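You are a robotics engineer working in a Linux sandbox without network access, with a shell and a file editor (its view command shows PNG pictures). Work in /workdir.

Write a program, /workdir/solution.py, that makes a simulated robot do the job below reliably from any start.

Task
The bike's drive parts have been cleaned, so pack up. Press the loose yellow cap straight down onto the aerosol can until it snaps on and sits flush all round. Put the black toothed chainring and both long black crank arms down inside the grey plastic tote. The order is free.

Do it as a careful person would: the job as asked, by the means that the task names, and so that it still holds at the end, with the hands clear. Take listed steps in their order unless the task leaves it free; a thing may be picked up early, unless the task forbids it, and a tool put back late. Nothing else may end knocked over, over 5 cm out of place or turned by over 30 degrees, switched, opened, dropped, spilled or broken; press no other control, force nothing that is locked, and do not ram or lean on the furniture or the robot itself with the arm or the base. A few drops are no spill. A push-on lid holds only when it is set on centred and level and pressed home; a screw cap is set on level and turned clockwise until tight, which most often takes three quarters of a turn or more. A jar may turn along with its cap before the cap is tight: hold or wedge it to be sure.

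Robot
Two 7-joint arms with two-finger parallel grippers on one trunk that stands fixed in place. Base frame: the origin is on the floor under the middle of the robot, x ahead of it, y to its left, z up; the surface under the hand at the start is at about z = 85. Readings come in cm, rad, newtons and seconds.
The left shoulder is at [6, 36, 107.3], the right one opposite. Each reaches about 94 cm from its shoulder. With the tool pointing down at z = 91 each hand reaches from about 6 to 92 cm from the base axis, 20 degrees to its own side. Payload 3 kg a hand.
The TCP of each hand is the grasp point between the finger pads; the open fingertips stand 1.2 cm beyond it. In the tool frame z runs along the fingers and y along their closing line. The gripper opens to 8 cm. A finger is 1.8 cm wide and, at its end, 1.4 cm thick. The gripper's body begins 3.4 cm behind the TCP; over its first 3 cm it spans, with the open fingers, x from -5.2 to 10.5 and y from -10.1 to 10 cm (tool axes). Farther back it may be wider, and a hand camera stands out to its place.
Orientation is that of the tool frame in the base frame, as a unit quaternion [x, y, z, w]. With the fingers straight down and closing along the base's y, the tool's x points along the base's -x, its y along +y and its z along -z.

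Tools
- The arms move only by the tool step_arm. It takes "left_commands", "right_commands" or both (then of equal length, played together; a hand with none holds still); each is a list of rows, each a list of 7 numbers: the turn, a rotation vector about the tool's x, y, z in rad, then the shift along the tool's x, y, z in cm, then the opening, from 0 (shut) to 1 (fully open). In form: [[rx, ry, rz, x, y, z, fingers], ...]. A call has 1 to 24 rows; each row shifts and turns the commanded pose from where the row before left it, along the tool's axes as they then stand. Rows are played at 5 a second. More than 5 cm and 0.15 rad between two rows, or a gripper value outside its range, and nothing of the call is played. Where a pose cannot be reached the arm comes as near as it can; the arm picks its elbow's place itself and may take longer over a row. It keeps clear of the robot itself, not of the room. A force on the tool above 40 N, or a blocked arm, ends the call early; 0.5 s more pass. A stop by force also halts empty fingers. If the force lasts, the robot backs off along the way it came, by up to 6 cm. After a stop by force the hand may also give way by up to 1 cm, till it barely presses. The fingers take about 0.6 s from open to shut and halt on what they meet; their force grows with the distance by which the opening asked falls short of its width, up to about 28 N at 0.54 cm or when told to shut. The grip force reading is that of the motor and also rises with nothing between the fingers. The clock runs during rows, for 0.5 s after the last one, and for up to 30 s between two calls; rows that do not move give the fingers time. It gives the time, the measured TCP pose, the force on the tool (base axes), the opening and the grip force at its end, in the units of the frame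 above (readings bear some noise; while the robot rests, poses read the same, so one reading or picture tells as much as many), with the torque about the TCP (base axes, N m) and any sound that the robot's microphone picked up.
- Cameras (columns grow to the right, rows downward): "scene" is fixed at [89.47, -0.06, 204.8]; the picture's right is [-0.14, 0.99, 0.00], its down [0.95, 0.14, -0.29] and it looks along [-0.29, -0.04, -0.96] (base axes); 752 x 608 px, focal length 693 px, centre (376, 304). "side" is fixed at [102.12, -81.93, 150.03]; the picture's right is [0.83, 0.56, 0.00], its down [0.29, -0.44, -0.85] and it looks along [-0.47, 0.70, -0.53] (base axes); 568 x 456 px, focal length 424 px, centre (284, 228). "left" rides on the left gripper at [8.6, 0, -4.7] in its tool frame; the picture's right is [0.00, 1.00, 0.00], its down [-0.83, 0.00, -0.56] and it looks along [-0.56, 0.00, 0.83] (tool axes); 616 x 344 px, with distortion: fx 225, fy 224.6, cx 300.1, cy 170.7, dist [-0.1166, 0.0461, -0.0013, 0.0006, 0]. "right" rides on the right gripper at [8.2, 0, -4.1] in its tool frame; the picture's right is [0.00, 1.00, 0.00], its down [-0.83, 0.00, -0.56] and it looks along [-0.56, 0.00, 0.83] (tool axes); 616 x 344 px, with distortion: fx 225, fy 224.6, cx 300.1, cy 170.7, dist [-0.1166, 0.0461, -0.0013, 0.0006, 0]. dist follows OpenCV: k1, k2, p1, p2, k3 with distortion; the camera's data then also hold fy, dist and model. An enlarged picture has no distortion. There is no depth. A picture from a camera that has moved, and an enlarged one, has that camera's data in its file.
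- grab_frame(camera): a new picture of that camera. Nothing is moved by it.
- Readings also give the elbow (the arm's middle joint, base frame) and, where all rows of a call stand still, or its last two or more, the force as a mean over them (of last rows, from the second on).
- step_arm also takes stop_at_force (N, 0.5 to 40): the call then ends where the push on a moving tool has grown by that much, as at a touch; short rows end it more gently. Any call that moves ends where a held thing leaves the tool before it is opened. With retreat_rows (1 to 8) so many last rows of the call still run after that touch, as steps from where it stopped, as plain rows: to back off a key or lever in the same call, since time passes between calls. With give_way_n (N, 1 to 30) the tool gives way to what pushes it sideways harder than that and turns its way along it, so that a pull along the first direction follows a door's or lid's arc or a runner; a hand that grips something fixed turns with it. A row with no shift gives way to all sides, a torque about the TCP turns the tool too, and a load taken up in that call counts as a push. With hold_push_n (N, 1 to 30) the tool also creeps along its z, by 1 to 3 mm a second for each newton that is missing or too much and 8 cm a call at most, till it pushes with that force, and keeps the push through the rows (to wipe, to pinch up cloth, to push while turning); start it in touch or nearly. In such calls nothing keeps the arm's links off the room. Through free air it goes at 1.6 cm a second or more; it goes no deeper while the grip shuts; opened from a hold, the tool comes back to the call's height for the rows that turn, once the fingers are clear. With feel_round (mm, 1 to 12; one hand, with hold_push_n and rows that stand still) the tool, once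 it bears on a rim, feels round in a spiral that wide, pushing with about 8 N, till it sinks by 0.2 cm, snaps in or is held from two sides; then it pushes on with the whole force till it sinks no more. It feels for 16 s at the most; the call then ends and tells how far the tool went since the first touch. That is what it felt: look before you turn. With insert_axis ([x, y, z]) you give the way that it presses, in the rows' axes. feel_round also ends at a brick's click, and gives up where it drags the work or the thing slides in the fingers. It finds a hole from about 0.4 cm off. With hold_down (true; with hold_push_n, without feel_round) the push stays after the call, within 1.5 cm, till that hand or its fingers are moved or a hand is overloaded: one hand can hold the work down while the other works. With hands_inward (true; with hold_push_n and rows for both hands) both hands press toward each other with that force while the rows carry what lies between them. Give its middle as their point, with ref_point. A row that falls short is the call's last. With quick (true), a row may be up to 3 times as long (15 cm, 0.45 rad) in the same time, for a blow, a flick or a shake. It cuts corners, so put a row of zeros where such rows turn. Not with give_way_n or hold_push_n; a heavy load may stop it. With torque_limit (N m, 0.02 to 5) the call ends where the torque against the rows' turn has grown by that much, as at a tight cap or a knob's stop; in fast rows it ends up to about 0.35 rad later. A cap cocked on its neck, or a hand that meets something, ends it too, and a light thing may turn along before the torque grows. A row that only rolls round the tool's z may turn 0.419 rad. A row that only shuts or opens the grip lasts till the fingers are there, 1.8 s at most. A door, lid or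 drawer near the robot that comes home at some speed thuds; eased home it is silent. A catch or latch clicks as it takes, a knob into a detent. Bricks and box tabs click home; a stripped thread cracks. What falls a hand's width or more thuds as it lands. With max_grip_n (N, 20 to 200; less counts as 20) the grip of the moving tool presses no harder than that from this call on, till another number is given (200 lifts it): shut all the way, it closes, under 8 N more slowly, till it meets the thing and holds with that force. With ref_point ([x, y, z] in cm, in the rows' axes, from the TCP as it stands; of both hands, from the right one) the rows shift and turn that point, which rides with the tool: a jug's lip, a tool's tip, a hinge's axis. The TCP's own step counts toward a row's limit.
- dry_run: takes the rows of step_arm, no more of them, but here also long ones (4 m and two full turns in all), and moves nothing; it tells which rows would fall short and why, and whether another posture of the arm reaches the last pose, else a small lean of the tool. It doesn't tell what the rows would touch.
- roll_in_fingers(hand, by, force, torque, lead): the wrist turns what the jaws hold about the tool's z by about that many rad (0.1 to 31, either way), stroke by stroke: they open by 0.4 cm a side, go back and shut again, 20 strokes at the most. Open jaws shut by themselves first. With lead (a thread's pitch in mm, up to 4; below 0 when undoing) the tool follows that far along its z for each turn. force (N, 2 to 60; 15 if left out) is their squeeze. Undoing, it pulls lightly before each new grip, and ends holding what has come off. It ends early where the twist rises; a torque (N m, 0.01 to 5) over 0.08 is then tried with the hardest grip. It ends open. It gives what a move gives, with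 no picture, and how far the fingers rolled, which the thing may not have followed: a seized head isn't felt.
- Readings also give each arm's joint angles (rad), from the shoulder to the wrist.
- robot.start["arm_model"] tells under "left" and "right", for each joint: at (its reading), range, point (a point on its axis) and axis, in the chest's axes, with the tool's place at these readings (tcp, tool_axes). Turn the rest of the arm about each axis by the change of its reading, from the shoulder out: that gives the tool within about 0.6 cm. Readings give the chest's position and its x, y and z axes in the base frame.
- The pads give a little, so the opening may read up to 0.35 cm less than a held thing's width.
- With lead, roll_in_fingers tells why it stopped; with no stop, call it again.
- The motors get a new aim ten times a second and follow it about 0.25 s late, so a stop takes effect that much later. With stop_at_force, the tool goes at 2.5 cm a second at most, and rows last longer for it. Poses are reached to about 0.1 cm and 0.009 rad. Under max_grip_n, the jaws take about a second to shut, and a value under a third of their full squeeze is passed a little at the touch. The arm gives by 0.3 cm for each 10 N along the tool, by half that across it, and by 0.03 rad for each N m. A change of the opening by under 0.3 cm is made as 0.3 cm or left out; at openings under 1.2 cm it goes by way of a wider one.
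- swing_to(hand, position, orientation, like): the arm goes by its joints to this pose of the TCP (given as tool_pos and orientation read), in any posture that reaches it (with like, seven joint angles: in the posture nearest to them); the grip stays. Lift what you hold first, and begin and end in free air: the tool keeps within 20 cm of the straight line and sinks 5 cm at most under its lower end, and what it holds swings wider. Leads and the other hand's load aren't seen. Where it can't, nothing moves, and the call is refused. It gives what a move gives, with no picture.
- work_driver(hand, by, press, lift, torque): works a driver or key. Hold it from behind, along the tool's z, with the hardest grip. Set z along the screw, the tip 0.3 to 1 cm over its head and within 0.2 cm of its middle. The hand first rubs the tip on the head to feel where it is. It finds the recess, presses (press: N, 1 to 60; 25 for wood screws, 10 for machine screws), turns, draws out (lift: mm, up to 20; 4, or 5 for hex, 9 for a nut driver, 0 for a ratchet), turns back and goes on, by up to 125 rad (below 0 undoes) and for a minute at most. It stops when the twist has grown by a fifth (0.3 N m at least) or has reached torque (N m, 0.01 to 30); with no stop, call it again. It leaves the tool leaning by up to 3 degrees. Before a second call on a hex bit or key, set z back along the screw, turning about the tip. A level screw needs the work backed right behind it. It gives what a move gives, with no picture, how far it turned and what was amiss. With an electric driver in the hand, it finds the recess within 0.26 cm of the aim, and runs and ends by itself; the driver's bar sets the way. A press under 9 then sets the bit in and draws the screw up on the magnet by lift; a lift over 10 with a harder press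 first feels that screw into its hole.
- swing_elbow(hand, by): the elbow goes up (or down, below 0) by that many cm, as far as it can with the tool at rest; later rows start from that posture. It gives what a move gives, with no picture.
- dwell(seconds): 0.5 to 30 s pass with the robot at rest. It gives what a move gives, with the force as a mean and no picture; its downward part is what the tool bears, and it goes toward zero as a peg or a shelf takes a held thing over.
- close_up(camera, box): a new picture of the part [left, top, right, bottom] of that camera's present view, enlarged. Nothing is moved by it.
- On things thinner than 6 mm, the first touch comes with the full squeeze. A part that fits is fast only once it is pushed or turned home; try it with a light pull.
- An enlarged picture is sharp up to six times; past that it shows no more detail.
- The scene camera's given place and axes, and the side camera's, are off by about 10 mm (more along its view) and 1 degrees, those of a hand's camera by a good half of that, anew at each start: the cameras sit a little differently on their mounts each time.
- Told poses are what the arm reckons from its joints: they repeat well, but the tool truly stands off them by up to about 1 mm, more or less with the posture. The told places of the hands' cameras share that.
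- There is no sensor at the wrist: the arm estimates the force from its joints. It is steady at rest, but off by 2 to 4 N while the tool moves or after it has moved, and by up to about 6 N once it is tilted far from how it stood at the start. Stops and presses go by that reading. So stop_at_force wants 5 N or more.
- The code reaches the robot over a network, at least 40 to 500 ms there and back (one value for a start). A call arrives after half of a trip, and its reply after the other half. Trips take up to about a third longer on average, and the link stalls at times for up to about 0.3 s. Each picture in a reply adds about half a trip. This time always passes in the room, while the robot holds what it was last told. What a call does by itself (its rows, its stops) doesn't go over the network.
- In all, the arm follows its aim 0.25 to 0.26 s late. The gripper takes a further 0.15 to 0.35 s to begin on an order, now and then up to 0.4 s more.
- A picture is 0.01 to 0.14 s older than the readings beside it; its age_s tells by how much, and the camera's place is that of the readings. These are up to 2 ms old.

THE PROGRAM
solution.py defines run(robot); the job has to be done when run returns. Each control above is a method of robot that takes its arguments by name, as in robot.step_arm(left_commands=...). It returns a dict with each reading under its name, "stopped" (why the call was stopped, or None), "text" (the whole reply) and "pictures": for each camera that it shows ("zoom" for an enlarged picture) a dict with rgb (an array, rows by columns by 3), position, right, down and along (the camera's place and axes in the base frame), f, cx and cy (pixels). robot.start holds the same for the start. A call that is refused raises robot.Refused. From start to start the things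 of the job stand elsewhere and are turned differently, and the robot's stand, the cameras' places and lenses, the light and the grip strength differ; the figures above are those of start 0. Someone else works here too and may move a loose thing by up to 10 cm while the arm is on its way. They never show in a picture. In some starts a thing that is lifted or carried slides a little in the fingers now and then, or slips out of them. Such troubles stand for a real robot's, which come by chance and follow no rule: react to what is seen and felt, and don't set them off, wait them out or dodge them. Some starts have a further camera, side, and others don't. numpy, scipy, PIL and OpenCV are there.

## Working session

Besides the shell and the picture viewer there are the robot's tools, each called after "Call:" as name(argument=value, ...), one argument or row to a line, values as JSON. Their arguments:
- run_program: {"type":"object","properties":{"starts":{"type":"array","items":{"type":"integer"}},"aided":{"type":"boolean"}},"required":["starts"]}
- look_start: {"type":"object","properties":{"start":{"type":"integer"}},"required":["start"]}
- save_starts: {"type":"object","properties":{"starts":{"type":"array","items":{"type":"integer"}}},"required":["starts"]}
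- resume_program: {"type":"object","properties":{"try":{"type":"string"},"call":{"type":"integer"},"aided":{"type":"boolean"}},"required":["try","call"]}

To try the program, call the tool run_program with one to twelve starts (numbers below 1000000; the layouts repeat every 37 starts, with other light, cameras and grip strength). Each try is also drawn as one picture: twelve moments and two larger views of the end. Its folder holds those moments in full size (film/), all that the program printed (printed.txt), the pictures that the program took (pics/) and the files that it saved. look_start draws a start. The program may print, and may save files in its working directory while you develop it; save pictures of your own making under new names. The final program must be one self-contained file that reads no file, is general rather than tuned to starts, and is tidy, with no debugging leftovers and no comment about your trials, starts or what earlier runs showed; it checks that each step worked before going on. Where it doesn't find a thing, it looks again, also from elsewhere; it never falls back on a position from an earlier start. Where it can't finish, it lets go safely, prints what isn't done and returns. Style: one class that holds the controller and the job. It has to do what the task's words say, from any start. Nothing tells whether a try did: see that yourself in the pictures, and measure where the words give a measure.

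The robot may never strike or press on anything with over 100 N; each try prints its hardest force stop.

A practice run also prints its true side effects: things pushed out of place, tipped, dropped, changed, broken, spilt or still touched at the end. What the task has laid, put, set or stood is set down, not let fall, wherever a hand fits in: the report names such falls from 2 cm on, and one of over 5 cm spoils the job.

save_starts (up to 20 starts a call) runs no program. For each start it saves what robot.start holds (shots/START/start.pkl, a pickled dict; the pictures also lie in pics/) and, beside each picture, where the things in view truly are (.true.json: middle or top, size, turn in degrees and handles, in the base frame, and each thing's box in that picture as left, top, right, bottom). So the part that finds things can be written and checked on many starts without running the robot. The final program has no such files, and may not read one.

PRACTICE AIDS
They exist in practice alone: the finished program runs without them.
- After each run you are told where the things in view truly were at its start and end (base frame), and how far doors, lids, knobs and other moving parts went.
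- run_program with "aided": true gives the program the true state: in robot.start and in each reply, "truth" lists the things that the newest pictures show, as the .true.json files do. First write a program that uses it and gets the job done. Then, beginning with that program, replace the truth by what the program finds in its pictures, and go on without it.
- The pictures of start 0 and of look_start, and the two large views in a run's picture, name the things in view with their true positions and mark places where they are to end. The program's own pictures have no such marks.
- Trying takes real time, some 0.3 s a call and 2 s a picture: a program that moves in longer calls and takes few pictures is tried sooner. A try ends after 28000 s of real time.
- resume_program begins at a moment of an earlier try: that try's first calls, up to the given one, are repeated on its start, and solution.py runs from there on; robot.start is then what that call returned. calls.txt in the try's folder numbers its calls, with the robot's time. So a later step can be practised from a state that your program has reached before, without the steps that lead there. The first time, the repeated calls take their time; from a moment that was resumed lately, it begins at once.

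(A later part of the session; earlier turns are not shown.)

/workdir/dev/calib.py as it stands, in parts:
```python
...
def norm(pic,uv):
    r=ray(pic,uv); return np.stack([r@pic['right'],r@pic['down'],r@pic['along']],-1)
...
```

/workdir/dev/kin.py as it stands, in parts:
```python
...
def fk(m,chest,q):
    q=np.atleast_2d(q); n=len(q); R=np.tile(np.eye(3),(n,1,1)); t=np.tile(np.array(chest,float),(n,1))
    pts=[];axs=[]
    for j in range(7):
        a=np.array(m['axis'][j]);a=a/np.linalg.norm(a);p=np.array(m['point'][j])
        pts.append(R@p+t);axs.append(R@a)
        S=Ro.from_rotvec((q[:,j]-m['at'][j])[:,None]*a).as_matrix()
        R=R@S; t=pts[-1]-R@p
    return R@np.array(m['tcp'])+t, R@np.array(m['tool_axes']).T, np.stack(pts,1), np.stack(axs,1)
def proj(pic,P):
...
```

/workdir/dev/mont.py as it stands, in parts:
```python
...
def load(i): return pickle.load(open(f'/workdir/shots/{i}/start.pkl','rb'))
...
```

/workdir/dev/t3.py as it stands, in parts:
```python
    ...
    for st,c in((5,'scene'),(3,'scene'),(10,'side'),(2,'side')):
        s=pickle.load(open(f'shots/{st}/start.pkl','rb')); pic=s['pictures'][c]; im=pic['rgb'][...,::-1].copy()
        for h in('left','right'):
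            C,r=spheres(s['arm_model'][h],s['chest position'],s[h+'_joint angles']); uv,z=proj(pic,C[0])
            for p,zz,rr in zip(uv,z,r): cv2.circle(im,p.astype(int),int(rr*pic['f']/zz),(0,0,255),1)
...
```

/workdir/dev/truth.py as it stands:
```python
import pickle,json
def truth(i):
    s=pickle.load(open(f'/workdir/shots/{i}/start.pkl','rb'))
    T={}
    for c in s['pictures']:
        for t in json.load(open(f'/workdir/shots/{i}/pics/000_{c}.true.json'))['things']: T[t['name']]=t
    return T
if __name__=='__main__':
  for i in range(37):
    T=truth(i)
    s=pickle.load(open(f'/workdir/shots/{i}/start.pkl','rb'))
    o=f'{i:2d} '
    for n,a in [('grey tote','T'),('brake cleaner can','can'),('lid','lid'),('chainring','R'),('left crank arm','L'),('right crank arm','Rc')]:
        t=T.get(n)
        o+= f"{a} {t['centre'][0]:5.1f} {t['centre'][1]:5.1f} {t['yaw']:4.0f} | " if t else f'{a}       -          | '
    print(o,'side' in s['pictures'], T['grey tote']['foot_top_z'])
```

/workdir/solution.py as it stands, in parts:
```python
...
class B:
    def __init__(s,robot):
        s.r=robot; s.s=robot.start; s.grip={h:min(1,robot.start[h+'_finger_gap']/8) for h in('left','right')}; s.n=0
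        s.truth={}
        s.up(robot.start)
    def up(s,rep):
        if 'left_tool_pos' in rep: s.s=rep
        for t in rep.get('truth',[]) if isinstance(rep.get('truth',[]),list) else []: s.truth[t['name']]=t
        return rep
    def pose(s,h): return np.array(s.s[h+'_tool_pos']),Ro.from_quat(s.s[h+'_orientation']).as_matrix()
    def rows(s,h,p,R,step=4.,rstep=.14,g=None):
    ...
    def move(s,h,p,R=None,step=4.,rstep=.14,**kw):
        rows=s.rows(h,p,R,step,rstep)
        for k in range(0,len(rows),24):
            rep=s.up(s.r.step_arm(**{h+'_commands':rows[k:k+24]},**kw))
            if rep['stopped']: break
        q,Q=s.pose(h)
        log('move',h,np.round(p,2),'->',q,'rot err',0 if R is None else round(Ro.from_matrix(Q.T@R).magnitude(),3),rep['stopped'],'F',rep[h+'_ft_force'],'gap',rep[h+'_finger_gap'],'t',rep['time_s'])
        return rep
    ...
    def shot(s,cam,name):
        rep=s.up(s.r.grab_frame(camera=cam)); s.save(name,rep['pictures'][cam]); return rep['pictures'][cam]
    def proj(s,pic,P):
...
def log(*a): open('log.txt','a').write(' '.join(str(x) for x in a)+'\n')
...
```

View /workdir/dev/m1.png

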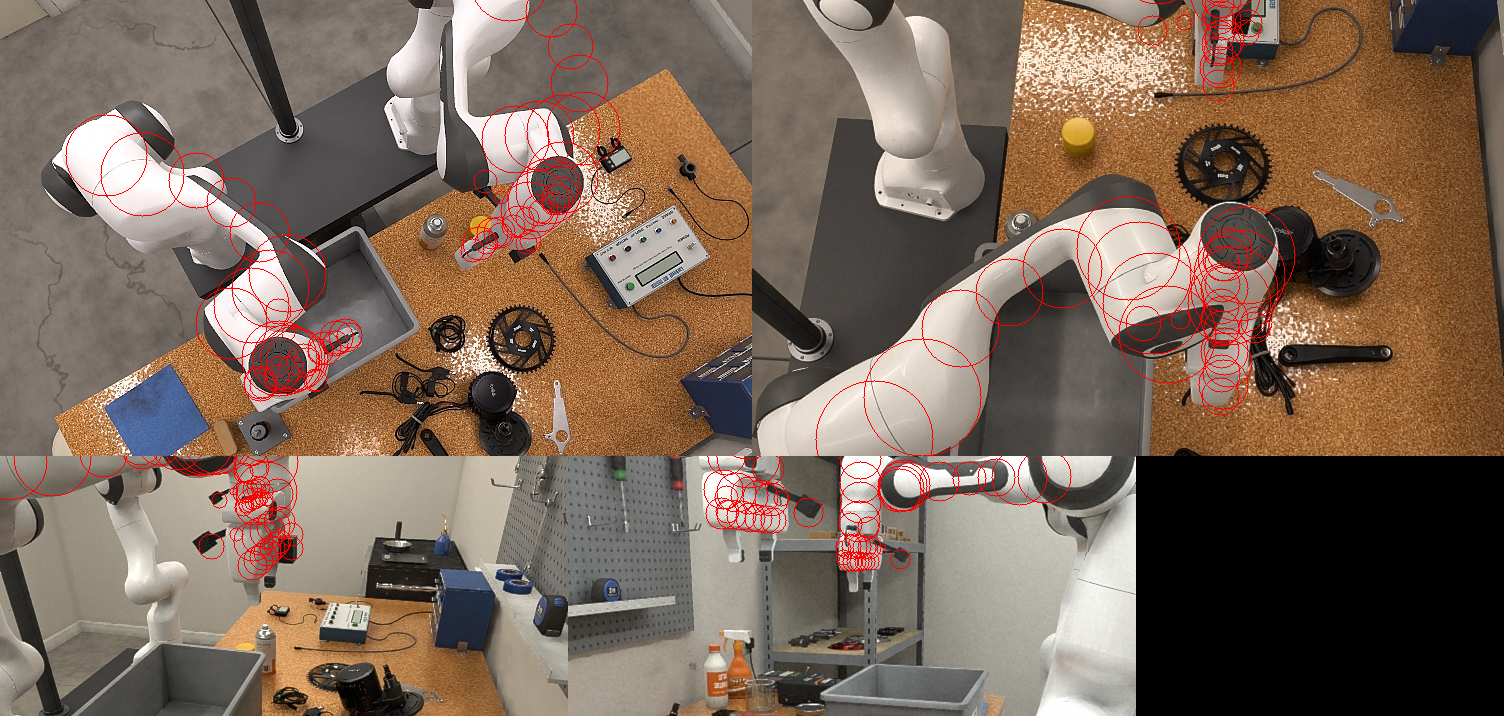

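View /workdir/dev/m2.png

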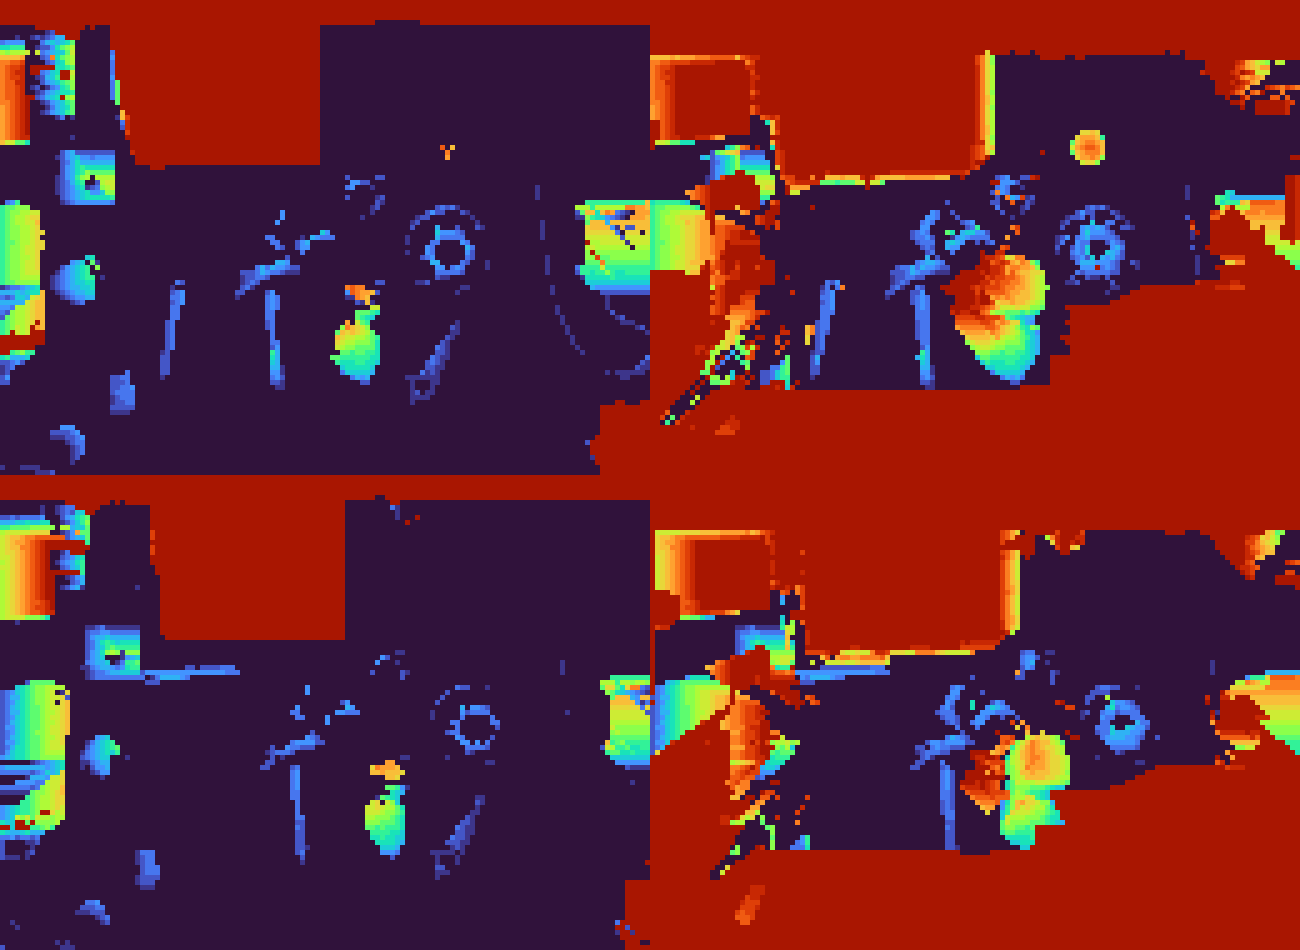

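```bash
cd /workdir
cat > dev/core.py <<'E'
"""Cap the aerosol can, and pack the chainring and both crank arms into the tote.

Lengths are in cm and angles in degrees, joint angles in rad. Poses are 4 x 4
matrices in the base frame. A thing's pose has its origin on the surface under
its middle; a crank's x runs from its boss to its pedal hole, the tote's x along
its long side.
"""
import itertools

import cv2
import numpy as np
from scipy import fft, ndimage
from scipy.optimize import least_squares
from scipy.spatial.transform import Rotation

SIDE = {"left": 1, "right": -1}
OTHER = {"left": "right", "right": "left"}
FULL_GAP = 8.0
TRAVEL_HEIGHT = 28.0
ATTEMPTS = 7

# The things of the job.
TOTE_HALF, TOTE_HEIGHT, TOTE_LIP, TOTE_FLOOR = np.array([20.0, 15.0]), 18.0, 1.15, 0.4
CAN_RADIUS, CAN_SHOULDER, CAN_HEIGHT, CAP_SEAT = 3.3, 12.6, 16.2, 13.0
CAP_HEIGHT = 4.55
CAP_PROFILE = ((3.3, 0.0), (3.3, 4.2), (3.0, CAP_HEIGHT))  # radius, height
RING_RADIUS, RING_HOLE = 9.6, 2.15
CRANK_BALANCE = -1.3
HEIGHT = {"ring": 2.1, "crank": 2.4, "cap": CAP_HEIGHT, "can": CAP_SEAT + CAP_HEIGHT}
LEAST_SCORE = {"ring": 0.6, "crank": 0.7, "cap": 0.7, "tote": 0.5, "can": 0.15}

# The robot as spheres. The hand's are x, y, z, radius in the tool frame; the forearm's are
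# the distance back from the wrist, the distance toward the other arm, and the radius.
HAND_SPHERES = np.array(
    [[0, y, -5.5, 2.2] for y in np.linspace(-8.2, 8.2, 7)]
    + [[0, y, -8.6, 2.8] for y in np.linspace(-7.6, 7.6, 5)]
    + [[-3.7, 0, -6.3, 1.9], [-3.7, 0, -8.3, 1.9], [5, 0, -8, 1.2]]
    + [[0, y, -13, 2.6] for y in (-6.5, 6.5)]
    + [[0, 0, z, 4.6] for z in (-14, -18, -22, -27)])
FINGER_SPHERES = np.array([[0, 0.7, 0.3, 0.9], [0, 1.2, -1.4, 1.1], [0, 1.7, -2.9, 1.2]])
FOREARM_SPHERES = np.array([[0, -2.5, 5.0], [0, 1, 5.1], [0, 4.5, 5.3], [0, 7.5, 5.3], [7, 8.5, 4.2],
                            [13, 8.5, 3.5], [19, 7, 4], [25, 2, 6], [31, 0, 6]])

# Views of the bench: the point looked at, the tool's yaw and pitch, and the distance.
SURVEY = {
    "left": [(46, 24, 0, -30, 55), (60, 28, 0, 0, 42), (48, 24, -90, -15, 44), (60, 26, -180, -25, 42),
             (72, 10, -120, 0, 42)],
    "right": [(42, -16, 0, -30, 60), (78, -18, 0, 0, 45), (72, -24, 90, -15, 42), (78, -18, 180, -34, 42),
              (86, -18, 180, -58, 42)]}
AREA_MIDDLE, AREA_REACH = np.array([62.0, 0.0]), np.array([50.0, 70.0])


def shift(x=0.0, y=0.0, z=0.0):
    pose = np.eye(4)
    pose[:3, 3] = x, y, z
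    return pose


def turn(axis, degrees):
    pose = np.eye(4)
    pose[:3, :3] = Rotation.from_euler(axis, degrees, degrees=True).as_matrix()
    return pose


def pointing_down(yaw=0.0, pitch=0.0, roll=0.0):
    """The tool with its camera facing along yaw; a positive pitch swings the fingers that way too."""
    return turn("z", yaw) @ turn("y", -pitch) @ turn("x", roll) @ np.diag([-1.0, 1.0, -1.0, 1.0])


def apply(pose, points):
    return points @ pose[:3, :3].T + pose[:3, 3]


def heading(pose):
    return np.degrees(np.arctan2(pose[1, 0], pose[0, 0]))


def apart(a, b):
    """The distance and the angle between two poses."""
    angle = Rotation.from_matrix(a[:3, :3].T @ b[:3, :3]).magnitude()
    return np.linalg.norm(a[:3, 3] - b[:3, 3]), np.degrees(angle)


def grid(middle, reach, step, z):
    """Points on a level plane, indexed by x and y."""
    nx, ny = np.round(np.broadcast_to(reach, 2) / step).astype(int)
    x, y = np.meshgrid(np.arange(-nx, nx + 1), np.arange(-ny, ny + 1), indexing="ij")
    return np.stack([middle[0] + step * x, middle[1] + step * y, np.full(x.shape, z)], -1)


def outline(kind, x, y):
    """The signed distance from a thing's outline, seen from above in its own frame."""
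    if kind == "tote":
        corner = 2.0
        dx, dy = abs(x) - TOTE_HALF[0] + corner, abs(y) - TOTE_HALF[1] + corner
        return np.hypot(np.maximum(dx, 0), np.maximum(dy, 0)) + np.minimum(np.maximum(dx, dy), 0) - corner
    if kind == "crank":
        spine = np.clip(x, -8.45, 8.9)
        return np.hypot(x - spine, y) - np.interp(spine, [-7, 0, 5, 8.9], [1.8, 1.5, 1.27, 1.35])
    return np.hypot(x, y) - (RING_RADIUS if kind == "ring" else CAN_RADIUS)


def template(kind, x, y):
    """How a thing looks from above in the picture channel that shows it; nan where that is open."""
    d, r = outline(kind, x, y), np.hypot(x, y)
    if kind == "tote":
        return np.select([d > 1.2, d > 0, d > -TOTE_LIP, d > -2.5], [np.nan, 0, 1, 0.6], np.nan)
    if kind == "crank":
        return np.select([np.hypot(x - 8.8, y) < 0.8, d < 0, d < 1.2], [np.nan, 0, 1], np.nan)
    if kind == "ring":
        return np.select([r < RING_HOLE, r < 4.8, r < 7.6, r < 8.9, r < 9.8, r < 11], [1, 0, 0.5, 0, 0.6, 1], np.nan)
    if kind == "hub":
        return np.select([r < RING_HOLE, r < 4.2], [1, 0], np.nan)
    return np.select([r < 2.8, r < 4.8, r < 5.8], [1, np.nan, 0], np.nan)


class Setback(Exception):
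    """A step did not work out; the thing is looked for again and the step repeated."""


class Packer:
    """The controller and the job."""

    def __init__(self, robot):
        self.robot = robot
        self.state = dict(robot.start)
        self.arms = robot.start["arm_model"]
        self.chest = np.array(robot.start["chest position"], float)
        self.gap = {hand: FULL_GAP for hand in SIDE}
        self.mount = {}  # each hand camera's pose in its tool frame
        for hand in SIDE:
            picture = robot.start["pictures"][hand]
            told = np.eye(4)
            told[:3] = np.column_stack([picture[k] for k in ("right", "down", "along", "position")])
            self.mount[hand] = np.linalg.inv(self.pose(hand)) @ told
        self.bench = 85.0
        self.clutter = None
        self.places = {}  # the latest pose of each thing, by name
        self.packed = set()
        self.heard = []
        self.rays = {}

    # ------------------------------------------------------------------ readings

    def call(self, control, **arguments):
        reply = getattr(self.robot, control)(**arguments)
        self.state.update(reply)
        if reply.get("heard"):
            self.heard.append(str(reply["heard"]))
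        return reply

    def pose(self, hand):
        pose = shift(*self.state[hand + "_tool_pos"])
        pose[:3, :3] = Rotation.from_quat(self.state[hand + "_orientation"]).as_matrix()
        return pose

    def joints(self, hand):
        return np.array(self.state[hand + "_joint angles"], float)

    def width(self, hand):
        return self.state[hand + "_finger_gap"]

    # ------------------------------------------------------------------ kinematics and clearance

    def forward(self, hand, q):
        """Tool poses, joint points and joint axes for rows of joint angles."""
        arm, q = self.arms[hand], np.atleast_2d(q)
        rot, offset = np.tile(np.eye(3), (len(q), 1, 1)), np.tile(self.chest, (len(q), 1))
        points, axes = [], []
        for j, (axis, point) in enumerate(zip(np.array(arm["axis"]), np.array(arm["point"]))):
            points.append(rot @ point + offset)
            axes.append(rot @ axis)
            rot = rot @ Rotation.from_rotvec(np.outer(q[:, j] - arm["at"][j], axis)).as_matrix()
            offset = points[-1] - rot @ point
        poses = np.tile(np.eye(4), (len(q), 1, 1))
        poses[:, :3, :3] = rot @ np.array(arm["tool_axes"]).T
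        poses[:, :3, 3] = rot @ np.array(arm["tcp"]) + offset
        return poses, np.stack(points, 1), np.stack(axes, 1)

    def solve(self, hand, poses, seed=None, elbow=0.0):
        """Joint angles for tool poses, and whether each is reached with room to spare."""
        arm, poses = self.arms[hand], np.reshape(poses, (-1, 4, 4))
        low, high = np.array(arm["range"]).T
        low, high = low + 0.12, high - 0.12
        low[3] = 0.7  # short of the stretched elbow
        if seed is None:
            way = poses[:, :3, 3] - self.chest - arm["point"][0]
            q = np.tile([0, 0.4, 0, 1.6, 0, 2.0, 0], (len(poses), 1))
            q[:, 0] = np.arctan2(way[:, 1], way[:, 0]) * arm["axis"][0][2] - elbow
            q[:, 2] = elbow
            now, _, axes = self.forward(hand, q)
            q[:, 6] = np.arctan2((np.cross(now[:, :3, 1], poses[:, :3, 1]) * axes[:, 6]).sum(1),
                                 (now[:, :3, 1] * poses[:, :3, 1]).sum(1))
        else:
            q = np.broadcast_to(seed, (len(poses), 7)).copy()
        lever = 30.0
        for _ in range(14):
            now, points, axes = self.forward(hand, q)
            twist = Rotation.from_matrix(poses[:, :3, :3] @ now[:, :3, :3].transpose(0, 2, 1)).as_rotvec()
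            error = np.hstack([poses[:, :3, 3] - now[:, :3, 3], lever * twist])
            jacobian = np.concatenate([np.cross(axes, now[:, None, :3, 3] - points), lever * axes], 2)
            gram = jacobian.transpose(0, 2, 1) @ jacobian + np.eye(6)
            step = (jacobian @ np.linalg.solve(gram, error[..., None]))[..., 0]
            q += step / np.maximum(1, abs(step).max(1, keepdims=True) / 0.4)
            q[:, :6] = np.clip(q[:, :6], low[:6] - 0.05, high[:6] + 0.05)
        middle = (low[6] + high[6]) / 2
        q[:, 6] = (q[:, 6] - middle + np.pi) % (2 * np.pi) + middle - np.pi
        return q, (np.linalg.norm(error, axis=1) < 0.1) & ((q >= low) & (q <= high)).all(1)

    def spheres(self, hand, q, gap):
        """Centres and radii of the spheres round an arm; the first six are its fingers."""
        poses, points, axes = self.forward(hand, q)
        finger = FINGER_SPHERES + [0, gap / 2, 0, 0]
        camera = np.append(apply(self.mount[hand], np.array([0, 0, -1.3])), 2.2)
        local = np.vstack([finger, finger * [1, -1, 1, 1], HAND_SPHERES, camera])
        on_hand = poses[:, None, :3, 3] + local[:, :3] @ poses[:, :3, :3].transpose(0, 2, 1)
        on_arm = (points[:, None, 5] + FOREARM_SPHERES[:, :1] * SIDE[hand] * axes[:, None, 4]
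                  - FOREARM_SPHERES[:, 1:2] * SIDE[hand] * axes[:, None, 5])
        return np.concatenate([on_hand, on_arm], 1), np.append(local[:, 3], FOREARM_SPHERES[:, 2])

    def edge_distance(self, name, points):
        """The signed distance of points from a named thing's outline, seen from above."""
        local = apply(np.linalg.inv(self.places[name]), points)
        return outline(name.split()[0], local[..., 0], local[..., 1])

    def height_map(self, without=None):
        """The heights of the clutter and of the job's loose things, on a 1 cm grid."""
        cells, heights = grid(AREA_MIDDLE, AREA_REACH, 1.0, self.bench), self.clutter.copy()
        heights[self.edge_distance("tote", cells) < 1.5] = 0
        for name in self.places.keys() - {"tote", without}:
            heights[self.edge_distance(name, cells) < 0] = HEIGHT[name.split()[0]]
        return heights

    def height_at(self, heights, points):
        index = np.moveaxis(points[..., :2] - AREA_MIDDLE + AREA_REACH, -1, 0)
        return ndimage.map_coordinates(heights, index, order=1, mode="nearest")

    def distance_field(self, without=None):
        """The distance from the nearest thing on the bench, on a 1 cm grid."""
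        free = np.arange(32) + 0.5 > self.height_map(without)[..., None]
        return ndimage.distance_transform_edt(free) - ndimage.distance_transform_edt(~free) + 0.5 - free

    def risk(self, hand, q, gap, field):
        """A cost for postures that come near the bench, the tote or the things that stand about."""
        centres, radii = self.spheres(hand, q, gap)
        height = centres[..., 2] - self.bench
        across = abs(self.edge_distance("tote", centres) + TOTE_LIP / 2) - TOTE_LIP / 2 - 0.1
        tote = (np.hypot(np.maximum(across, 0), np.maximum(height - TOTE_HEIGHT, 0)) - radii).min(1)
        floor = (height - radii)[:, 6:].min(1)
        index = np.concatenate([centres[..., :2] - AREA_MIDDLE + AREA_REACH, height[..., None] - 0.5], -1)
        things = ndimage.map_coordinates(field, np.moveaxis(index, -1, 0), order=1, mode="nearest") - radii
        return (5 * np.maximum(1.5 - tote, 0) ** 2 + 10 * np.maximum(2.9 - floor, 0) ** 2
                + 1.5 * np.maximum(1.2 - things[:, 6:].min(1), 0) ** 2
                + 3 * np.maximum(0.4 - things[:, :6].min(1), 0) ** 2)

    def choose(self, hands, poses, costs, gap, field, approach, elbows=(0.0,)):
        """The cheapest of some tool poses, with the risk on the way in: cost, hand, index, joints.

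        approach gives the poses on the way in, for an array of final poses.
        """
        poses, best = np.array(poses), (np.inf, None, None, None)
        for hand, elbow in itertools.product(hands, elbows):
            q, reached = self.solve(hand, poses, elbow=elbow)
            keep = np.flatnonzero(reached)
            if not len(keep):
                continue
            q = q[keep]
            base = np.array(costs)[keep] + 0.4 * abs(elbow) + 6 * np.maximum(1.0 - q[:, 3], 0)
            risk = self.risk(hand, q, gap, field)
            order = np.argsort(base + risk)[:120]
            keep, q, base, risk = keep[order], q[order], base[order], risk[order]
            on_way = q
            for stage in approach(poses[keep]):
                on_way, reached = self.solve(hand, stage, seed=on_way)
                risk = np.where(reached, np.maximum(risk, self.risk(hand, on_way, gap, field)), np.inf)
            k = np.argmin(base + risk)
            if base[k] + risk[k] < best[0]:
                best = (base[k] + risk[k], hand, keep[k], q[k])
        return best

    # ------------------------------------------------------------------ motion

    def follow(self, hand, path, **options):
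        """Play a list of tool poses as rows; tell why the arm stopped early, if it did."""
        rows, last = [], self.pose(hand)
        for pose in path:
            step, last = np.linalg.inv(last) @ pose, pose
            rotation = Rotation.from_matrix(step[:3, :3]).as_rotvec()
            rows.append([*rotation.tolist(), *step[:3, 3].tolist(), self.gap[hand] / FULL_GAP])
        for first in range(0, len(rows), 24):
            stopped = self.call("step_arm", **{hand + "_commands": rows[first:first + 24]}, **options)["stopped"]
            if stopped:
                return stopped
        return None

    def line(self, hand, goal, step=3.5, **options):
        """Move the tool straight to a pose; tell why it stopped early, if it did."""
        start = self.pose(hand)
        distance, angle = apart(start, goal)
        rotation = Rotation.from_matrix(start[:3, :3].T @ goal[:3, :3]).as_rotvec()
        count, path = int(max(distance / step, angle / 7)) + 1, []
        for share in np.arange(1, count + 1) / count:
            path.append(start + share * (goal - start))
            path[-1][:3, :3] = start[:3, :3] @ Rotation.from_rotvec(share * rotation).as_matrix()
        return self.follow(hand, path, **options)

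    def reach(self, hand, goal, tolerance=0.5, **options):
        """Move straight to a pose that is to be reached freely."""
        for _ in range(3):
            stopped = self.line(hand, goal, **options)
            if stopped:
                raise Setback(stopped)
            distance, angle = apart(self.pose(hand), goal)
            if distance < tolerance and angle < 1.5:
                return
        if distance > 1 or angle > 4:
            raise Setback("the %s hand fell short" % hand)

    def raised(self, hand, pose, q):
        """A pose lifted to travel height, and drawn in as far as the arm needs; with its joints."""
        rise = max(self.bench + TRAVEL_HEIGHT - pose[2, 3], 0)
        inward = (self.chest + self.arms[hand]["point"][0] - pose[:3, 3])[:2]
        poses = [shift(*(pull * inward / np.linalg.norm(inward)), rise) @ pose for pull in range(0, 21, 2)]
        joints, reached = self.solve(hand, poses, seed=q)
        k = np.argmax(reached) if rise > 0.5 else 0
        return poses[k], joints[k]

    def rise(self, hand):
        """Lift the tool to travel height."""
        top, _ = self.raised(hand, self.pose(hand), self.joints(hand))
        if top[2, 3] > self.pose(hand)[2, 3] + 1.5:
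            stopped = self.line(hand, top)
            if stopped:
                raise Setback(stopped)

    def travel(self, hand, goal, q):
        """Go over everything on the bench to above a pose, in the posture of the joint angles q."""
        self.rise(hand)
        top, q = self.raised(hand, goal, q)
        start, here = self.joints(hand), self.pose(hand)
        for count in itertools.count(2):
            shares = np.arange(1, count + 1) / count
            path = self.forward(hand, start + np.outer(shares, q - start))[0]
            path[:, 2, 3] = np.maximum(path[:, 2, 3], min(here[2, 3], top[2, 3]))
            path[-1] = top
            steps = np.array([apart(a, b) for a, b in zip([here, *path], path)])
            if (steps < [4.0, 8.0]).all():
                break
        stopped = self.follow(hand, path)
        if stopped:
            raise Setback(stopped)
        if abs(self.joints(hand) - q).max() > 0.12:
            try:
                self.call("swing_to", hand=hand, position=top[:3, 3].tolist(), like=q.tolist(),
                          orientation=Rotation.from_matrix(top[:3, :3]).as_quat().tolist())
            except self.robot.Refused:
                if apart(self.pose(hand), top)[0] > 2:
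                    raise Setback("the %s arm finds no way" % hand)

    def go(self, hand, goal, q):
        """Bring the tool to a pose in free air, with the other arm out of the way."""
        self.park(OTHER[hand])
        distance, angle = apart(self.pose(hand), goal)
        if distance > 4 or angle > 15 or abs(self.joints(hand) - q).max() > 0.6:
            self.travel(hand, goal, q)
        self.reach(hand, goal)

    def park(self, hand):
        """Move an arm aside, to where its camera overlooks the middle of the bench."""
        goal = shift(38, 52 * SIDE[hand], self.bench + 48) @ pointing_down(-90 * SIDE[hand], 8)
        if apart(self.pose(hand), goal)[0] > 3:
            self.travel(hand, goal, self.solve(hand, goal)[0][0])

    def fingers(self, hand, gap):
        """Drive the fingers toward a gap; tell the gap at which they stand."""
        if gap != self.gap[hand]:
            self.gap[hand] = gap
            self.follow(hand, [self.pose(hand)] * 3)
        return self.width(hand)

    # ------------------------------------------------------------------ pictures

    def snap(self, hand):
        view = dict(self.call("grab_frame", camera=hand)["pictures"][hand])
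        view.update(hand=hand, tool=self.pose(hand),
                    arms={h: (self.joints(h), self.width(h)) for h in SIDE})
        return view

    def camera(self, view):
        return view["tool"] @ self.mount[view["hand"]]

    def project(self, view, points):
        """The pixels at which a view shows points of the base frame."""
        local = apply(np.linalg.inv(self.camera(view)), points)
        depth = np.maximum(local[..., 2], 1e-3)
        x, y = np.clip(local[..., 0] / depth, -5, 5), np.clip(local[..., 1] / depth, -5, 5)
        k1, k2, p1, p2, k3 = view.get("dist", np.zeros(5))
        r2 = x * x + y * y
        gain = 1 + r2 * (k1 + r2 * (k2 + r2 * k3))
        x, y = x * gain + 2 * p1 * x * y + p2 * (r2 + 2 * x * x), y * gain + p1 * (r2 + 2 * y * y) + 2 * p2 * x * y
        return np.stack([view["cx"] + view["f"] * x, view["cy"] + view.get("fy", view["f"]) * y], -1)

    def pixel_rays(self, view):
        """The unit ray of each pixel, in the camera's frame."""
        if view["hand"] not in self.rays:
            rows, columns = view["rgb"].shape[:2]
            pixels = np.stack(np.meshgrid(np.arange(columns), np.arange(rows)), -1).reshape(-1, 1, 2)
            lens = np.array([[view["f"], 0, view["cx"]], [0, view.get("fy", view["f"]), view["cy"]], [0, 0, 1]])
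            flat = cv2.undistortPointsIter(pixels.astype(float), lens, np.array(view.get("dist", np.zeros(5))),
                                           None, None, (cv2.TERM_CRITERIA_COUNT, 20, 0))
            rays = np.dstack([flat.reshape(rows, columns, 2), np.ones((rows, columns))])
            self.rays[view["hand"]] = rays / np.linalg.norm(rays, axis=2, keepdims=True)
        return self.rays[view["hand"]]

    def sample(self, view, image, points):
        """The values of one of a view's images at points of the base frame; nan outside of it."""
        pixels = self.project(view, points).astype(np.float32).reshape(-1, 2)
        padded = np.pad(pixels, ((0, -len(pixels) % 1024), (0, 0))).reshape(-1, 1024, 2)
        values = cv2.remap(image, padded, None, cv2.INTER_LINEAR, borderValue=(np.nan,) * 4)
        return values.reshape(-1, *image.shape[2:])[:len(pixels)].reshape(*points.shape[:-1], *image.shape[2:])

    def develop(self, view, held=None):
        """Add the images that the finders work on, with the robot and the held spheres blanked out."""
        smooth = cv2.GaussianBlur(view["rgb"].astype(np.float32), (0, 0), 0.8)
        red, green, blue = np.moveaxis(smooth, 2, 0)
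        warmth = np.log((red + 12) / (blue + 12))
        hue = (green - blue) / np.maximum(red - blue, 10)
        bench = (warmth > 0.5) & (red > 60) & (hue > 0.2) & (hue < 0.62)
        if bench.mean() > 0.03:
            level, usual_warmth, usual_hue = (np.median(image[bench]) for image in (red, warmth, hue))
        else:
            level, usual_warmth, usual_hue = 1.5 * np.median(red), 0.9, 0.47
        warm = np.clip((warmth / usual_warmth - 0.4) / 0.3, 0, 1)
        images = {
            "rgb_level": smooth / level,
            "bench": warm * np.clip((red / level - 0.25) / 0.1, 0, 1),
            "light": np.clip(np.log(np.maximum(red / level, 0.01) / 0.18) / np.log(0.75 / 0.18), 0, 1),
            "grey": (1 - warm) * np.minimum(green / level, 1),
            "yellow": warm * np.clip((hue - usual_hue + 0.1 * (warmth - usual_warmth) - 0.1) / 0.12, 0, 1)}
        balls = [] if held is None else [held]
        for hand, (q, gap) in view["arms"].items():
            centres, radii = self.spheres(hand, q, gap)
            balls.append(np.column_stack([centres[0], radii + 0.35]))
        rays, hidden = self.pixel_rays(view).astype(np.float32), np.zeros(red.shape, bool)
        balls = np.vstack(balls)
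        for centre, radius in zip(apply(np.linalg.inv(self.camera(view)), balls[:, :3]), balls[:, 3]):
            if centre[2] > 0 and centre @ centre > (radius + 2) ** 2:
                hidden |= rays @ centre.astype(np.float32) > np.sqrt(centre @ centre - radius ** 2)
        for name, image in images.items():
            view[name] = image.astype(np.float32)
            view[name][hidden] = np.nan
        return view

    def look(self, hand, held=None):
        return self.develop(self.snap(hand), held)

    def look_at(self, hand, x, y, yaw, pitch, distance):
        """Take a picture of a point on the bench; none if the arm cannot get there."""
        tool = pointing_down(yaw, pitch)
        camera = tool @ self.mount[hand]
        goal = shift(*([x, y, self.bench] - distance * camera[:3, 2] - camera[:3, 3])) @ tool
        q, reached = self.solve(hand, goal)
        if not reached[0]:
            return None
        self.go(hand, goal, q[0])
        return self.snap(hand)

    def calibrate(self, hand, views):
        """Correct a hand camera's mount so that all views agree on the grain of the bench."""
        step, features = 0.15, []
        middle = np.mean([spot[:2] for spot in SURVEY[hand][1:]], 0)
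        points = grid(middle, 28, step, self.bench)
        finder = cv2.SIFT_create(3000, contrastThreshold=0.005, enable_precise_upscale=True)
        for view in views:
            self.develop(view)
            flat = np.nan_to_num(self.sample(view, view["rgb"][..., 1].astype(np.float32), points))
            mask = ndimage.uniform_filter(np.nan_to_num(self.sample(view, view["bench"], points)), 11) > 0.85
            keys, looks = finder.detectAndCompute(flat.astype(np.uint8), mask.astype(np.uint8))
            if len(keys) > 30:
                places = points[0, 0] + step * np.array([[key.pt[1], key.pt[0], 0] for key in keys])
                features.append((places[:, :2], looks, view["tool"], apply(np.linalg.inv(self.camera(view)), places)))
        pairs = []
        for (xy_a, looks_a, tool_a, rays_a), (xy_b, looks_b, tool_b, rays_b) in itertools.combinations(features, 2):
            near = (np.linalg.norm(xy_a[:, None] - xy_b, axis=2) < 7).astype(np.uint8)
            matches = [(m[0].queryIdx, m[0].trainIdx) for m in cv2.BFMatcher().knnMatch(looks_a, looks_b, 2, mask=near)
                       if len(m) == 2 and m[0].distance < 0.8 * m[1].distance]
            if len(matches) >= 25:
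                a, b = np.array(matches).T
                good = cv2.findHomography(xy_a[a], xy_b[b], cv2.RANSAC, 0.25)[1].ravel() > 0
                if good.sum() >= 25:
                    pairs.append((tool_a, rays_a[a[good]], tool_b, rays_b[b[good]]))
        if len(pairs) < 4:
            return False

        def mounted(x):
            return self.mount[hand] @ shift(*x[:3]) @ turn("xyz", x[3:6])

        def on_bench(camera, rays, z):
            rays = rays @ camera[:3, :3].T
            return camera[:2, 3] + rays[:, :2] * (z - camera[2, 3]) / rays[:, 2:]

        def misfit(x):
            mount = mounted(x)
            return np.concatenate([(on_bench(ta @ mount, a, x[6]) - on_bench(tb @ mount, b, x[6])).ravel()
                                   for ta, a, tb, b in pairs])

        fit = least_squares(misfit, [0, 0, 0, 0, 0, 0, self.bench], loss="soft_l1", f_scale=0.1)
        if np.median(abs(fit.fun)) > 0.15:
            return False
        self.mount[hand], self.bench = mounted(fit.x), fit.x[6]
        return True

    def carve(self, views):
        """Heights on the bench: space is free wherever some view sees bare bench through it."""
        levels = np.arange(16) + 0.5
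        cells = grid(AREA_MIDDLE, AREA_REACH, 1.0, self.bench)
        voxels = cells[:, :, None] + levels[:, None] * [0, 0, 1]
        solid = np.ones(voxels.shape[:3], bool)
        for view in views:
            solid &= ~(self.sample(view, view["bench"], voxels) > 0.8)
        solid[..., :5] = np.maximum.accumulate(solid[..., 4::-1], 2)[..., ::-1]  # fill under overhangs
        self.clutter = np.cumprod(solid, 2).sum(2).astype(float)
        for name in self.places.keys() - {"tote"}:
            self.clutter[self.edge_distance(name, cells) < 1.2] = 0

    # ------------------------------------------------------------------ finding things

    def match(self, views, kind, middle, reach, step, angles=(0,), together=False):
        """Correlate a thing's template with views laid flat at its height: points, scores, angles.

        The best view counts at each point, or with together the sum of all.
        """
        channel, height, size = {"tote": ("grey", TOTE_HEIGHT, 25.5), "crank": ("light", 1.3, 11.6),
                                 "ring": ("light", 1.3, 11.0), "hub": ("light", 1.9, 4.3),
                                 "cap": ("yellow", 2.3, 6.0)}[kind]
        margin = int(size / step)
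        patch = grid((0, 0), margin * step, step, 0.0)
        points = grid(middle, np.add(reach, margin * step), step, self.bench + height)
        shape = [fft.next_fast_len(n, real=True) for n in points.shape[:2]]
        points_in = points[margin:-margin, margin:-margin]
        spectra = []
        for view in views:
            flat = self.sample(view, view[channel], points)
            seen, flat = np.isfinite(flat).astype(np.float32), np.nan_to_num(flat)
            spectra.append(fft.rfft2(np.array([seen, seen, seen, flat, flat, flat * flat]), shape))
        best, best_angle = np.full(points_in.shape[:2], -1.0), np.zeros(points_in.shape[:2])
        for angle in angles:
            local = apply(turn("z", -angle), patch)
            wanted = template(kind, local[..., 0], local[..., 1]).astype(np.float32)
            used, wanted = np.isfinite(wanted).astype(np.float32), np.nan_to_num(wanted)
            kernels = fft.rfft2(np.array([used, wanted, wanted * wanted]), shape).conj()[[0, 1, 2, 0, 1, 0]]
            scores = []
            for spectrum in spectra:
                sums = fft.irfft2(spectrum * kernels, shape)[:, :len(best), :best.shape[1]]
                t, tt, f, ft, ff = sums[1:] / np.maximum(sums[0], 1)
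                spread = (np.maximum(tt - t * t, 0) + 0.003) * (np.maximum(ff - f * f, 0) + 0.003)
                scores.append((ft - f * t) / np.sqrt(spread) * np.sqrt(np.maximum(sums[0], 0) / used.sum()))
            score = np.sum(scores, 0) if together else np.max(scores, 0)
            best_angle[score > best] = angle
            best = np.maximum(best, score)
        return points_in, best, best_angle

    def can_scores(self, views, points, blur):
        """How well the can's edges show in the views if it stands at the points."""
        angles = np.linspace(0, 2 * np.pi, 16, endpoint=False)
        spokes = np.stack([np.cos(angles), np.sin(angles), 0 * angles], -1)
        up, points, scores = np.array([0, 0, 1.0]), points[..., None, :], []
        for view in views:
            side = np.cross(up, self.camera(view)[:3, 3] - points)
            side /= np.linalg.norm(side, axis=-1, keepdims=True)
            circles = np.broadcast_to(spokes, (*points.shape[:-2], 16, 3))
            out = np.concatenate([circles, circles, side.repeat(6, -2), -side.repeat(6, -2)], -2)
            radius = np.array([CAN_RADIUS] * 16 + [1.45] * 16 + [CAN_RADIUS] * 12)[:, None]
            height = np.array([CAN_SHOULDER] * 16 + [15.0] * 16 + [6, 7.5, 9, 10, 11, 12] * 2)[:, None]
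            edge, along = points + radius * out + height * up, np.cross(up, out)
            along[..., 32:, :] = up
            across, lengthwise = (
                np.minimum(np.linalg.norm(self.sample(view, view["rgb_level"], edge + blur * way)
                                          - self.sample(view, view["rgb_level"], edge - blur * way), axis=-1), 0.4)
                for way in (out, along))
            top = self.sample(view, view["grey"], points + 2.2 * spokes[::2] + 14 * up)
            metal = np.clip(np.nan_to_num(top).mean(-1) / 0.4, 0, 1)
            scores.append(np.nan_to_num(across - lengthwise).mean(-1) / 0.4 * metal)
        return np.sort(scores, 0)[-3:].mean(0)

    def find(self, name, views, near=None, reach=14.0):
        """The pose of a thing in the views, searched round a pose or all over; none if it doesn't show."""
        kind = name.split()[0]
        middle, reach = (AREA_MIDDLE, AREA_REACH) if near is None else (near[:2, 3], reach)
        if kind == "can":
            points = grid(middle, reach, 0.5 if near is None else 0.3, self.bench)
            scores, angles = self.can_scores(views, points, 0.4), np.zeros(points.shape[:2])
        else:
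            angles = {"tote": np.arange(0, 180, 2), "crank": np.arange(0, 360, 5)}.get(kind, (0,))
            points, scores, angles = self.match(views, kind, middle, reach, 0.45, angles, together=kind == "tote")
        for other in self.packed if kind == "crank" else ():
            if other.startswith("crank") and other != name:
                scores[self.edge_distance(other, points) < 0] = -1
        for other in self.places.keys() - self.packed - {name}:
            if kind == "crank" == other.split()[0]:
                scores[self.edge_distance(other, points) < 0] = -1
        k = np.unravel_index(np.argmax(scores), scores.shape)
        middle, angle, self.score = points[k][:2], angles[k], scores[k]
        if scores[k] < 0.8 * LEAST_SCORE[kind]:
            return None
        if kind == "can":
            points = grid(middle, 0.7, 0.05, self.bench)
            scores, angles = ndimage.gaussian_filter(self.can_scores(views, points, 0.17), 1), np.zeros(points.shape[:2])
        elif kind != "cap":
            angles = (0,) if kind == "ring" else angle + np.arange(-4, 4.1, 1.0) / (2 if kind == "tote" else 1)
            points, scores, angles = self.match(views, "hub" if kind == "ring" else kind, middle, 1.2,
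                                                {"tote": 0.2, "crank": 0.12, "ring": 0.06}[kind], angles,
                                                together=kind == "tote")
        k = np.unravel_index(np.argmax(scores), scores.shape)
        self.fine = scores[k]
        if scores[k] < LEAST_SCORE[kind]:
            return None
        return shift(*points[k][:2], self.bench) @ turn("z", angles[k])

    def fit_cap(self, view, guess, motions):
        """Fit the cap's silhouette to the yellow patch where it is expected: its pose and the misfit.

        motions turns a vector of six small numbers into a pose of the cap.
        """
        angles = np.linspace(0, 2 * np.pi, 120, endpoint=False)
        spokes = np.stack([np.cos(angles), np.sin(angles)], -1)
        model = np.vstack([np.column_stack([r * spokes, np.full(120, z)]) for r, z in CAP_PROFILE])
        yellow = ndimage.binary_opening(view["yellow"] > 0.5, iterations=2)
        labels, count = ndimage.label(yellow)
        expected = np.zeros(yellow.shape, np.uint8)
        cv2.fillConvexPoly(expected, cv2.convexHull(self.project(view, apply(guess, model)).astype(np.int32)), 1)
        overlap = np.bincount(labels[expected > 0], minlength=count + 2)[1:]
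        if overlap.max() < 0.3 * max(expected.sum(), 100):
            return None, np.inf
        patch = ndimage.binary_fill_holes(labels == 1 + np.argmax(overlap))
        clear = ndimage.binary_erosion(np.isfinite(view["yellow"]), iterations=3)
        border = (ndimage.binary_dilation(patch) & ~ndimage.binary_erosion(patch)) & clear
        rays = self.pixel_rays(view)[border]
        if len(rays) < 40:
            return None, np.inf
        contour, from_base = rays[:, :2] / rays[:, 2:], np.linalg.inv(self.camera(view))
        distance = apply(from_base @ guess, model)[:, 2].mean()

        def misfit(x):
            local = apply(from_base @ motions(x), model)
            support = (local[:, :2] / np.maximum(local[:, 2:], 0.5) @ spokes.T).max(0)
            return np.append((contour @ spokes.T - support).max(1) * distance, 0.01 * x)

        fit = least_squares(misfit, np.zeros(6), loss="cauchy", f_scale=0.07, diff_step=None)
        return motions(fit.x), np.percentile(abs(fit.fun), 70)
E
cat > dev/off.py <<'E'
import sys,time,pickle,json; sys.path.insert(0,'/workdir/dev')
import numpy as np, cv2
import core
from core import *
from truth import truth
class Fake:
    class Refused(Exception): pass
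    def __init__(s,st): s.start=pickle.load(open(f'/workdir/shots/{st}/start.pkl','rb'))
def old_views(P,st):
    V=[]
    for p in pickle.load(open(f'/workdir/runs/005_start{st}/views.pkl','rb')):
        if p['kind']=='raw' and p['hand']!='scene':
            T=np.eye(4);T[:3,3],T[:3,:3]=p['tool']; p['tool']=T; p['arms']={p['hand']:(P.solve(p['hand'],T)[0][0],8.)}; V.append(p)
    return V
def tp(T,n): t=T[n]; return shift(*t['centre'][:2],85)@turn('z',t['yaw'])
E
cat > dev/t4.py <<'E'
from off import *
for st in (0,4,21,3):
    P=Packer(Fake(st)); V=old_views(P,st); T=truth(st)
    for h in SIDE:
        t=time.time(); print(st,h,P.calibrate(h,[v for v in V if v['hand']==h]),round(P.bench,2),P.mount[h][:3,3].round(2),round(time.time()-t,1))
    for v in V: P.develop(v)
    for n,vs in(('tote',V[5:6]),('can',V[:5]),('cap',V[:5]),('ring',V[:5]),('crank 1',V[6:]),('crank 2',V[6:]),('crank 3',V[6:])):
        t=time.time(); P.fine=0; p=P.find(n,vs)
        if p is not None: P.places[n]=p
        print('  ',n,None if p is None else (p[:2,3].round(2),heading(p).round(1)),round(P.score,2),round(P.fine,2),round(time.time()-t,1),'s')
    print('   T',[(T[n]['centre'][:2],T[n]['yaw']) for n in('grey tote','brake cleaner can','chainring','left crank arm','right crank arm')])
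    if st==3:
        cv2.imwrite('m1.png',np.vstack([np.hstack([np.nan_to_num(V[i][c],nan=.5)*255 for c in('light','grey','yellow')]) for i in(1,5)]))
E
cd dev; python3 t4.py
```

```text
0 left True 84.98 [ 7.75 -0.24 -3.34] 2.5
0 right True 85.13 [ 8.91  0.1  -6.  ] 2.1
   tote (array([ 39.05, -20.05]), np.float64(90.5)) 0.56 0.57 0.8 s
   can (array([49. , 22.2]), np.float64(0.0)) 0.44 0.46 4.8 s
   cap (array([37.7 , 30.15]), np.float64(0.0)) 0.99 0.99 0.1 s
   ring (array([69.56, 23.97]), np.float64(0.0)) 0.69 0.67 0.1 s
   crank 1 (array([ 86.63, -10.92]), np.float64(5.0)) 0.89 0.89 1.3 s
   crank 2 (array([ 84.59, -30.81]), np.float64(-10.0)) 0.87 0.91 1.4 s
   crank 3 None 0.65 0.65 1.2 s
   T [([39.0, -20.0], -90.0), ([49.1, 22.3], -83.0), ([69.7, 24.0], 95.0), ([86.9, -10.8], 5.0), ([84.9, -31.0], -11.0)]
4 left True 85.06 [ 9.24 -0.47 -5.78] 2.8
4 right True 84.93 [ 8.56  0.38 -4.34] 2.1
   tote (array([ 39.05, -20.  ]), np.float64(90.0)) 0.57 0.58 0.8 s
   can None 0.18 0.13 4.5 s
   cap (array([37.7, 30.6]), np.float64(0.0)) 0.99 0.99 0.0 s
   ring (array([69.65, 24.06]), np.float64(0.0)) 0.69 0.66 0.1 s
   crank 1 (array([ 86.87, -10.92]), np.float64(5.0)) 0.88 0.89 1.2 s
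   crank 2 (array([ 91.34, -25.89]), np.float64(9.0)) 0.88 0.91 1.2 s
   crank 3 None 0.65 0.65 1.3 s
   T [([39.0, -20.0], -90.0), ([31.2, 6.6], 131.0), ([69.7, 24.0], 95.0), ([86.9, -10.8], 5.0), ([91.5, -25.8], 10.0)]
21 left True 84.76 [ 9.22 -0.04 -4.79] 2.4
21 right True 85.07 [ 7.62  0.12 -4.63] 2.5
   tote (array([ 39.05, -15.05]), np.float64(90.5)) 0.64 0.66 0.9 s
   can (array([31.05, 17.35]), np.float64(0.0)) 0.36 0.29 4.8 s
   cap (array([37.7 , 35.55]), np.float64(0.0)) 0.99 0.99 0.1 s
   ring (array([68.  , 29.07]), np.float64(0.0)) 0.68 0.63 0.1 s
   crank 1 (array([ 58.85, -27.45]), np.float64(96.0)) 0.91 0.91 1.3 s
   crank 2 (array([86.75, -5.85]), np.float64(5.0)) 0.87 0.87 1.2 s
   crank 3 None 0.61 0.61 1.1 s
   T [([39.0, -15.0], -90.0), ([31.0, 17.3], 75.0), ([69.7, 29.0], 95.0), ([86.9, -5.8], 5.0), ([58.8, -27.1], 95.0)]
3 left True 84.99 [ 8.99 -0.45 -5.26] 2.2
3 right True 84.94 [ 9.09  0.07 -5.14] 2.5
   tote (array([ 34.1, -10.1]), np.float64(90.5)) 0.62 0.6 0.9 s
   can (array([25.4 , 15.15]), np.float64(0.0)) 0.31 0.28 4.8 s
   cap (array([32.75, 40.05]), np.float64(0.0)) 0.99 0.99 0.0 s
   ring (array([61.19, 36.57]), np.float64(0.0)) 0.7 0.64 0.1 s
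   crank 1 (array([ 62.78, -24.3 ]), np.float64(-25.0)) 0.9 0.91 1.4 s
   crank 2 (array([81.8 , -1.02]), np.float64(4.0)) 0.83 0.85 1.3 s
   crank 3 None 0.63 0.66 1.4 s
   T [([34.0, -10.0], -90.0), ([25.6, 15.4], -103.0), ([61.3, 36.5], -178.0), ([81.9, -0.8], 5.0), ([63.0, -24.4], -25.0)][ WARN:0@58.365] global loadsave.cpp:1063 imwrite_ Unsupported depth image for selected encoder is fallbacked to CV_8U.
```

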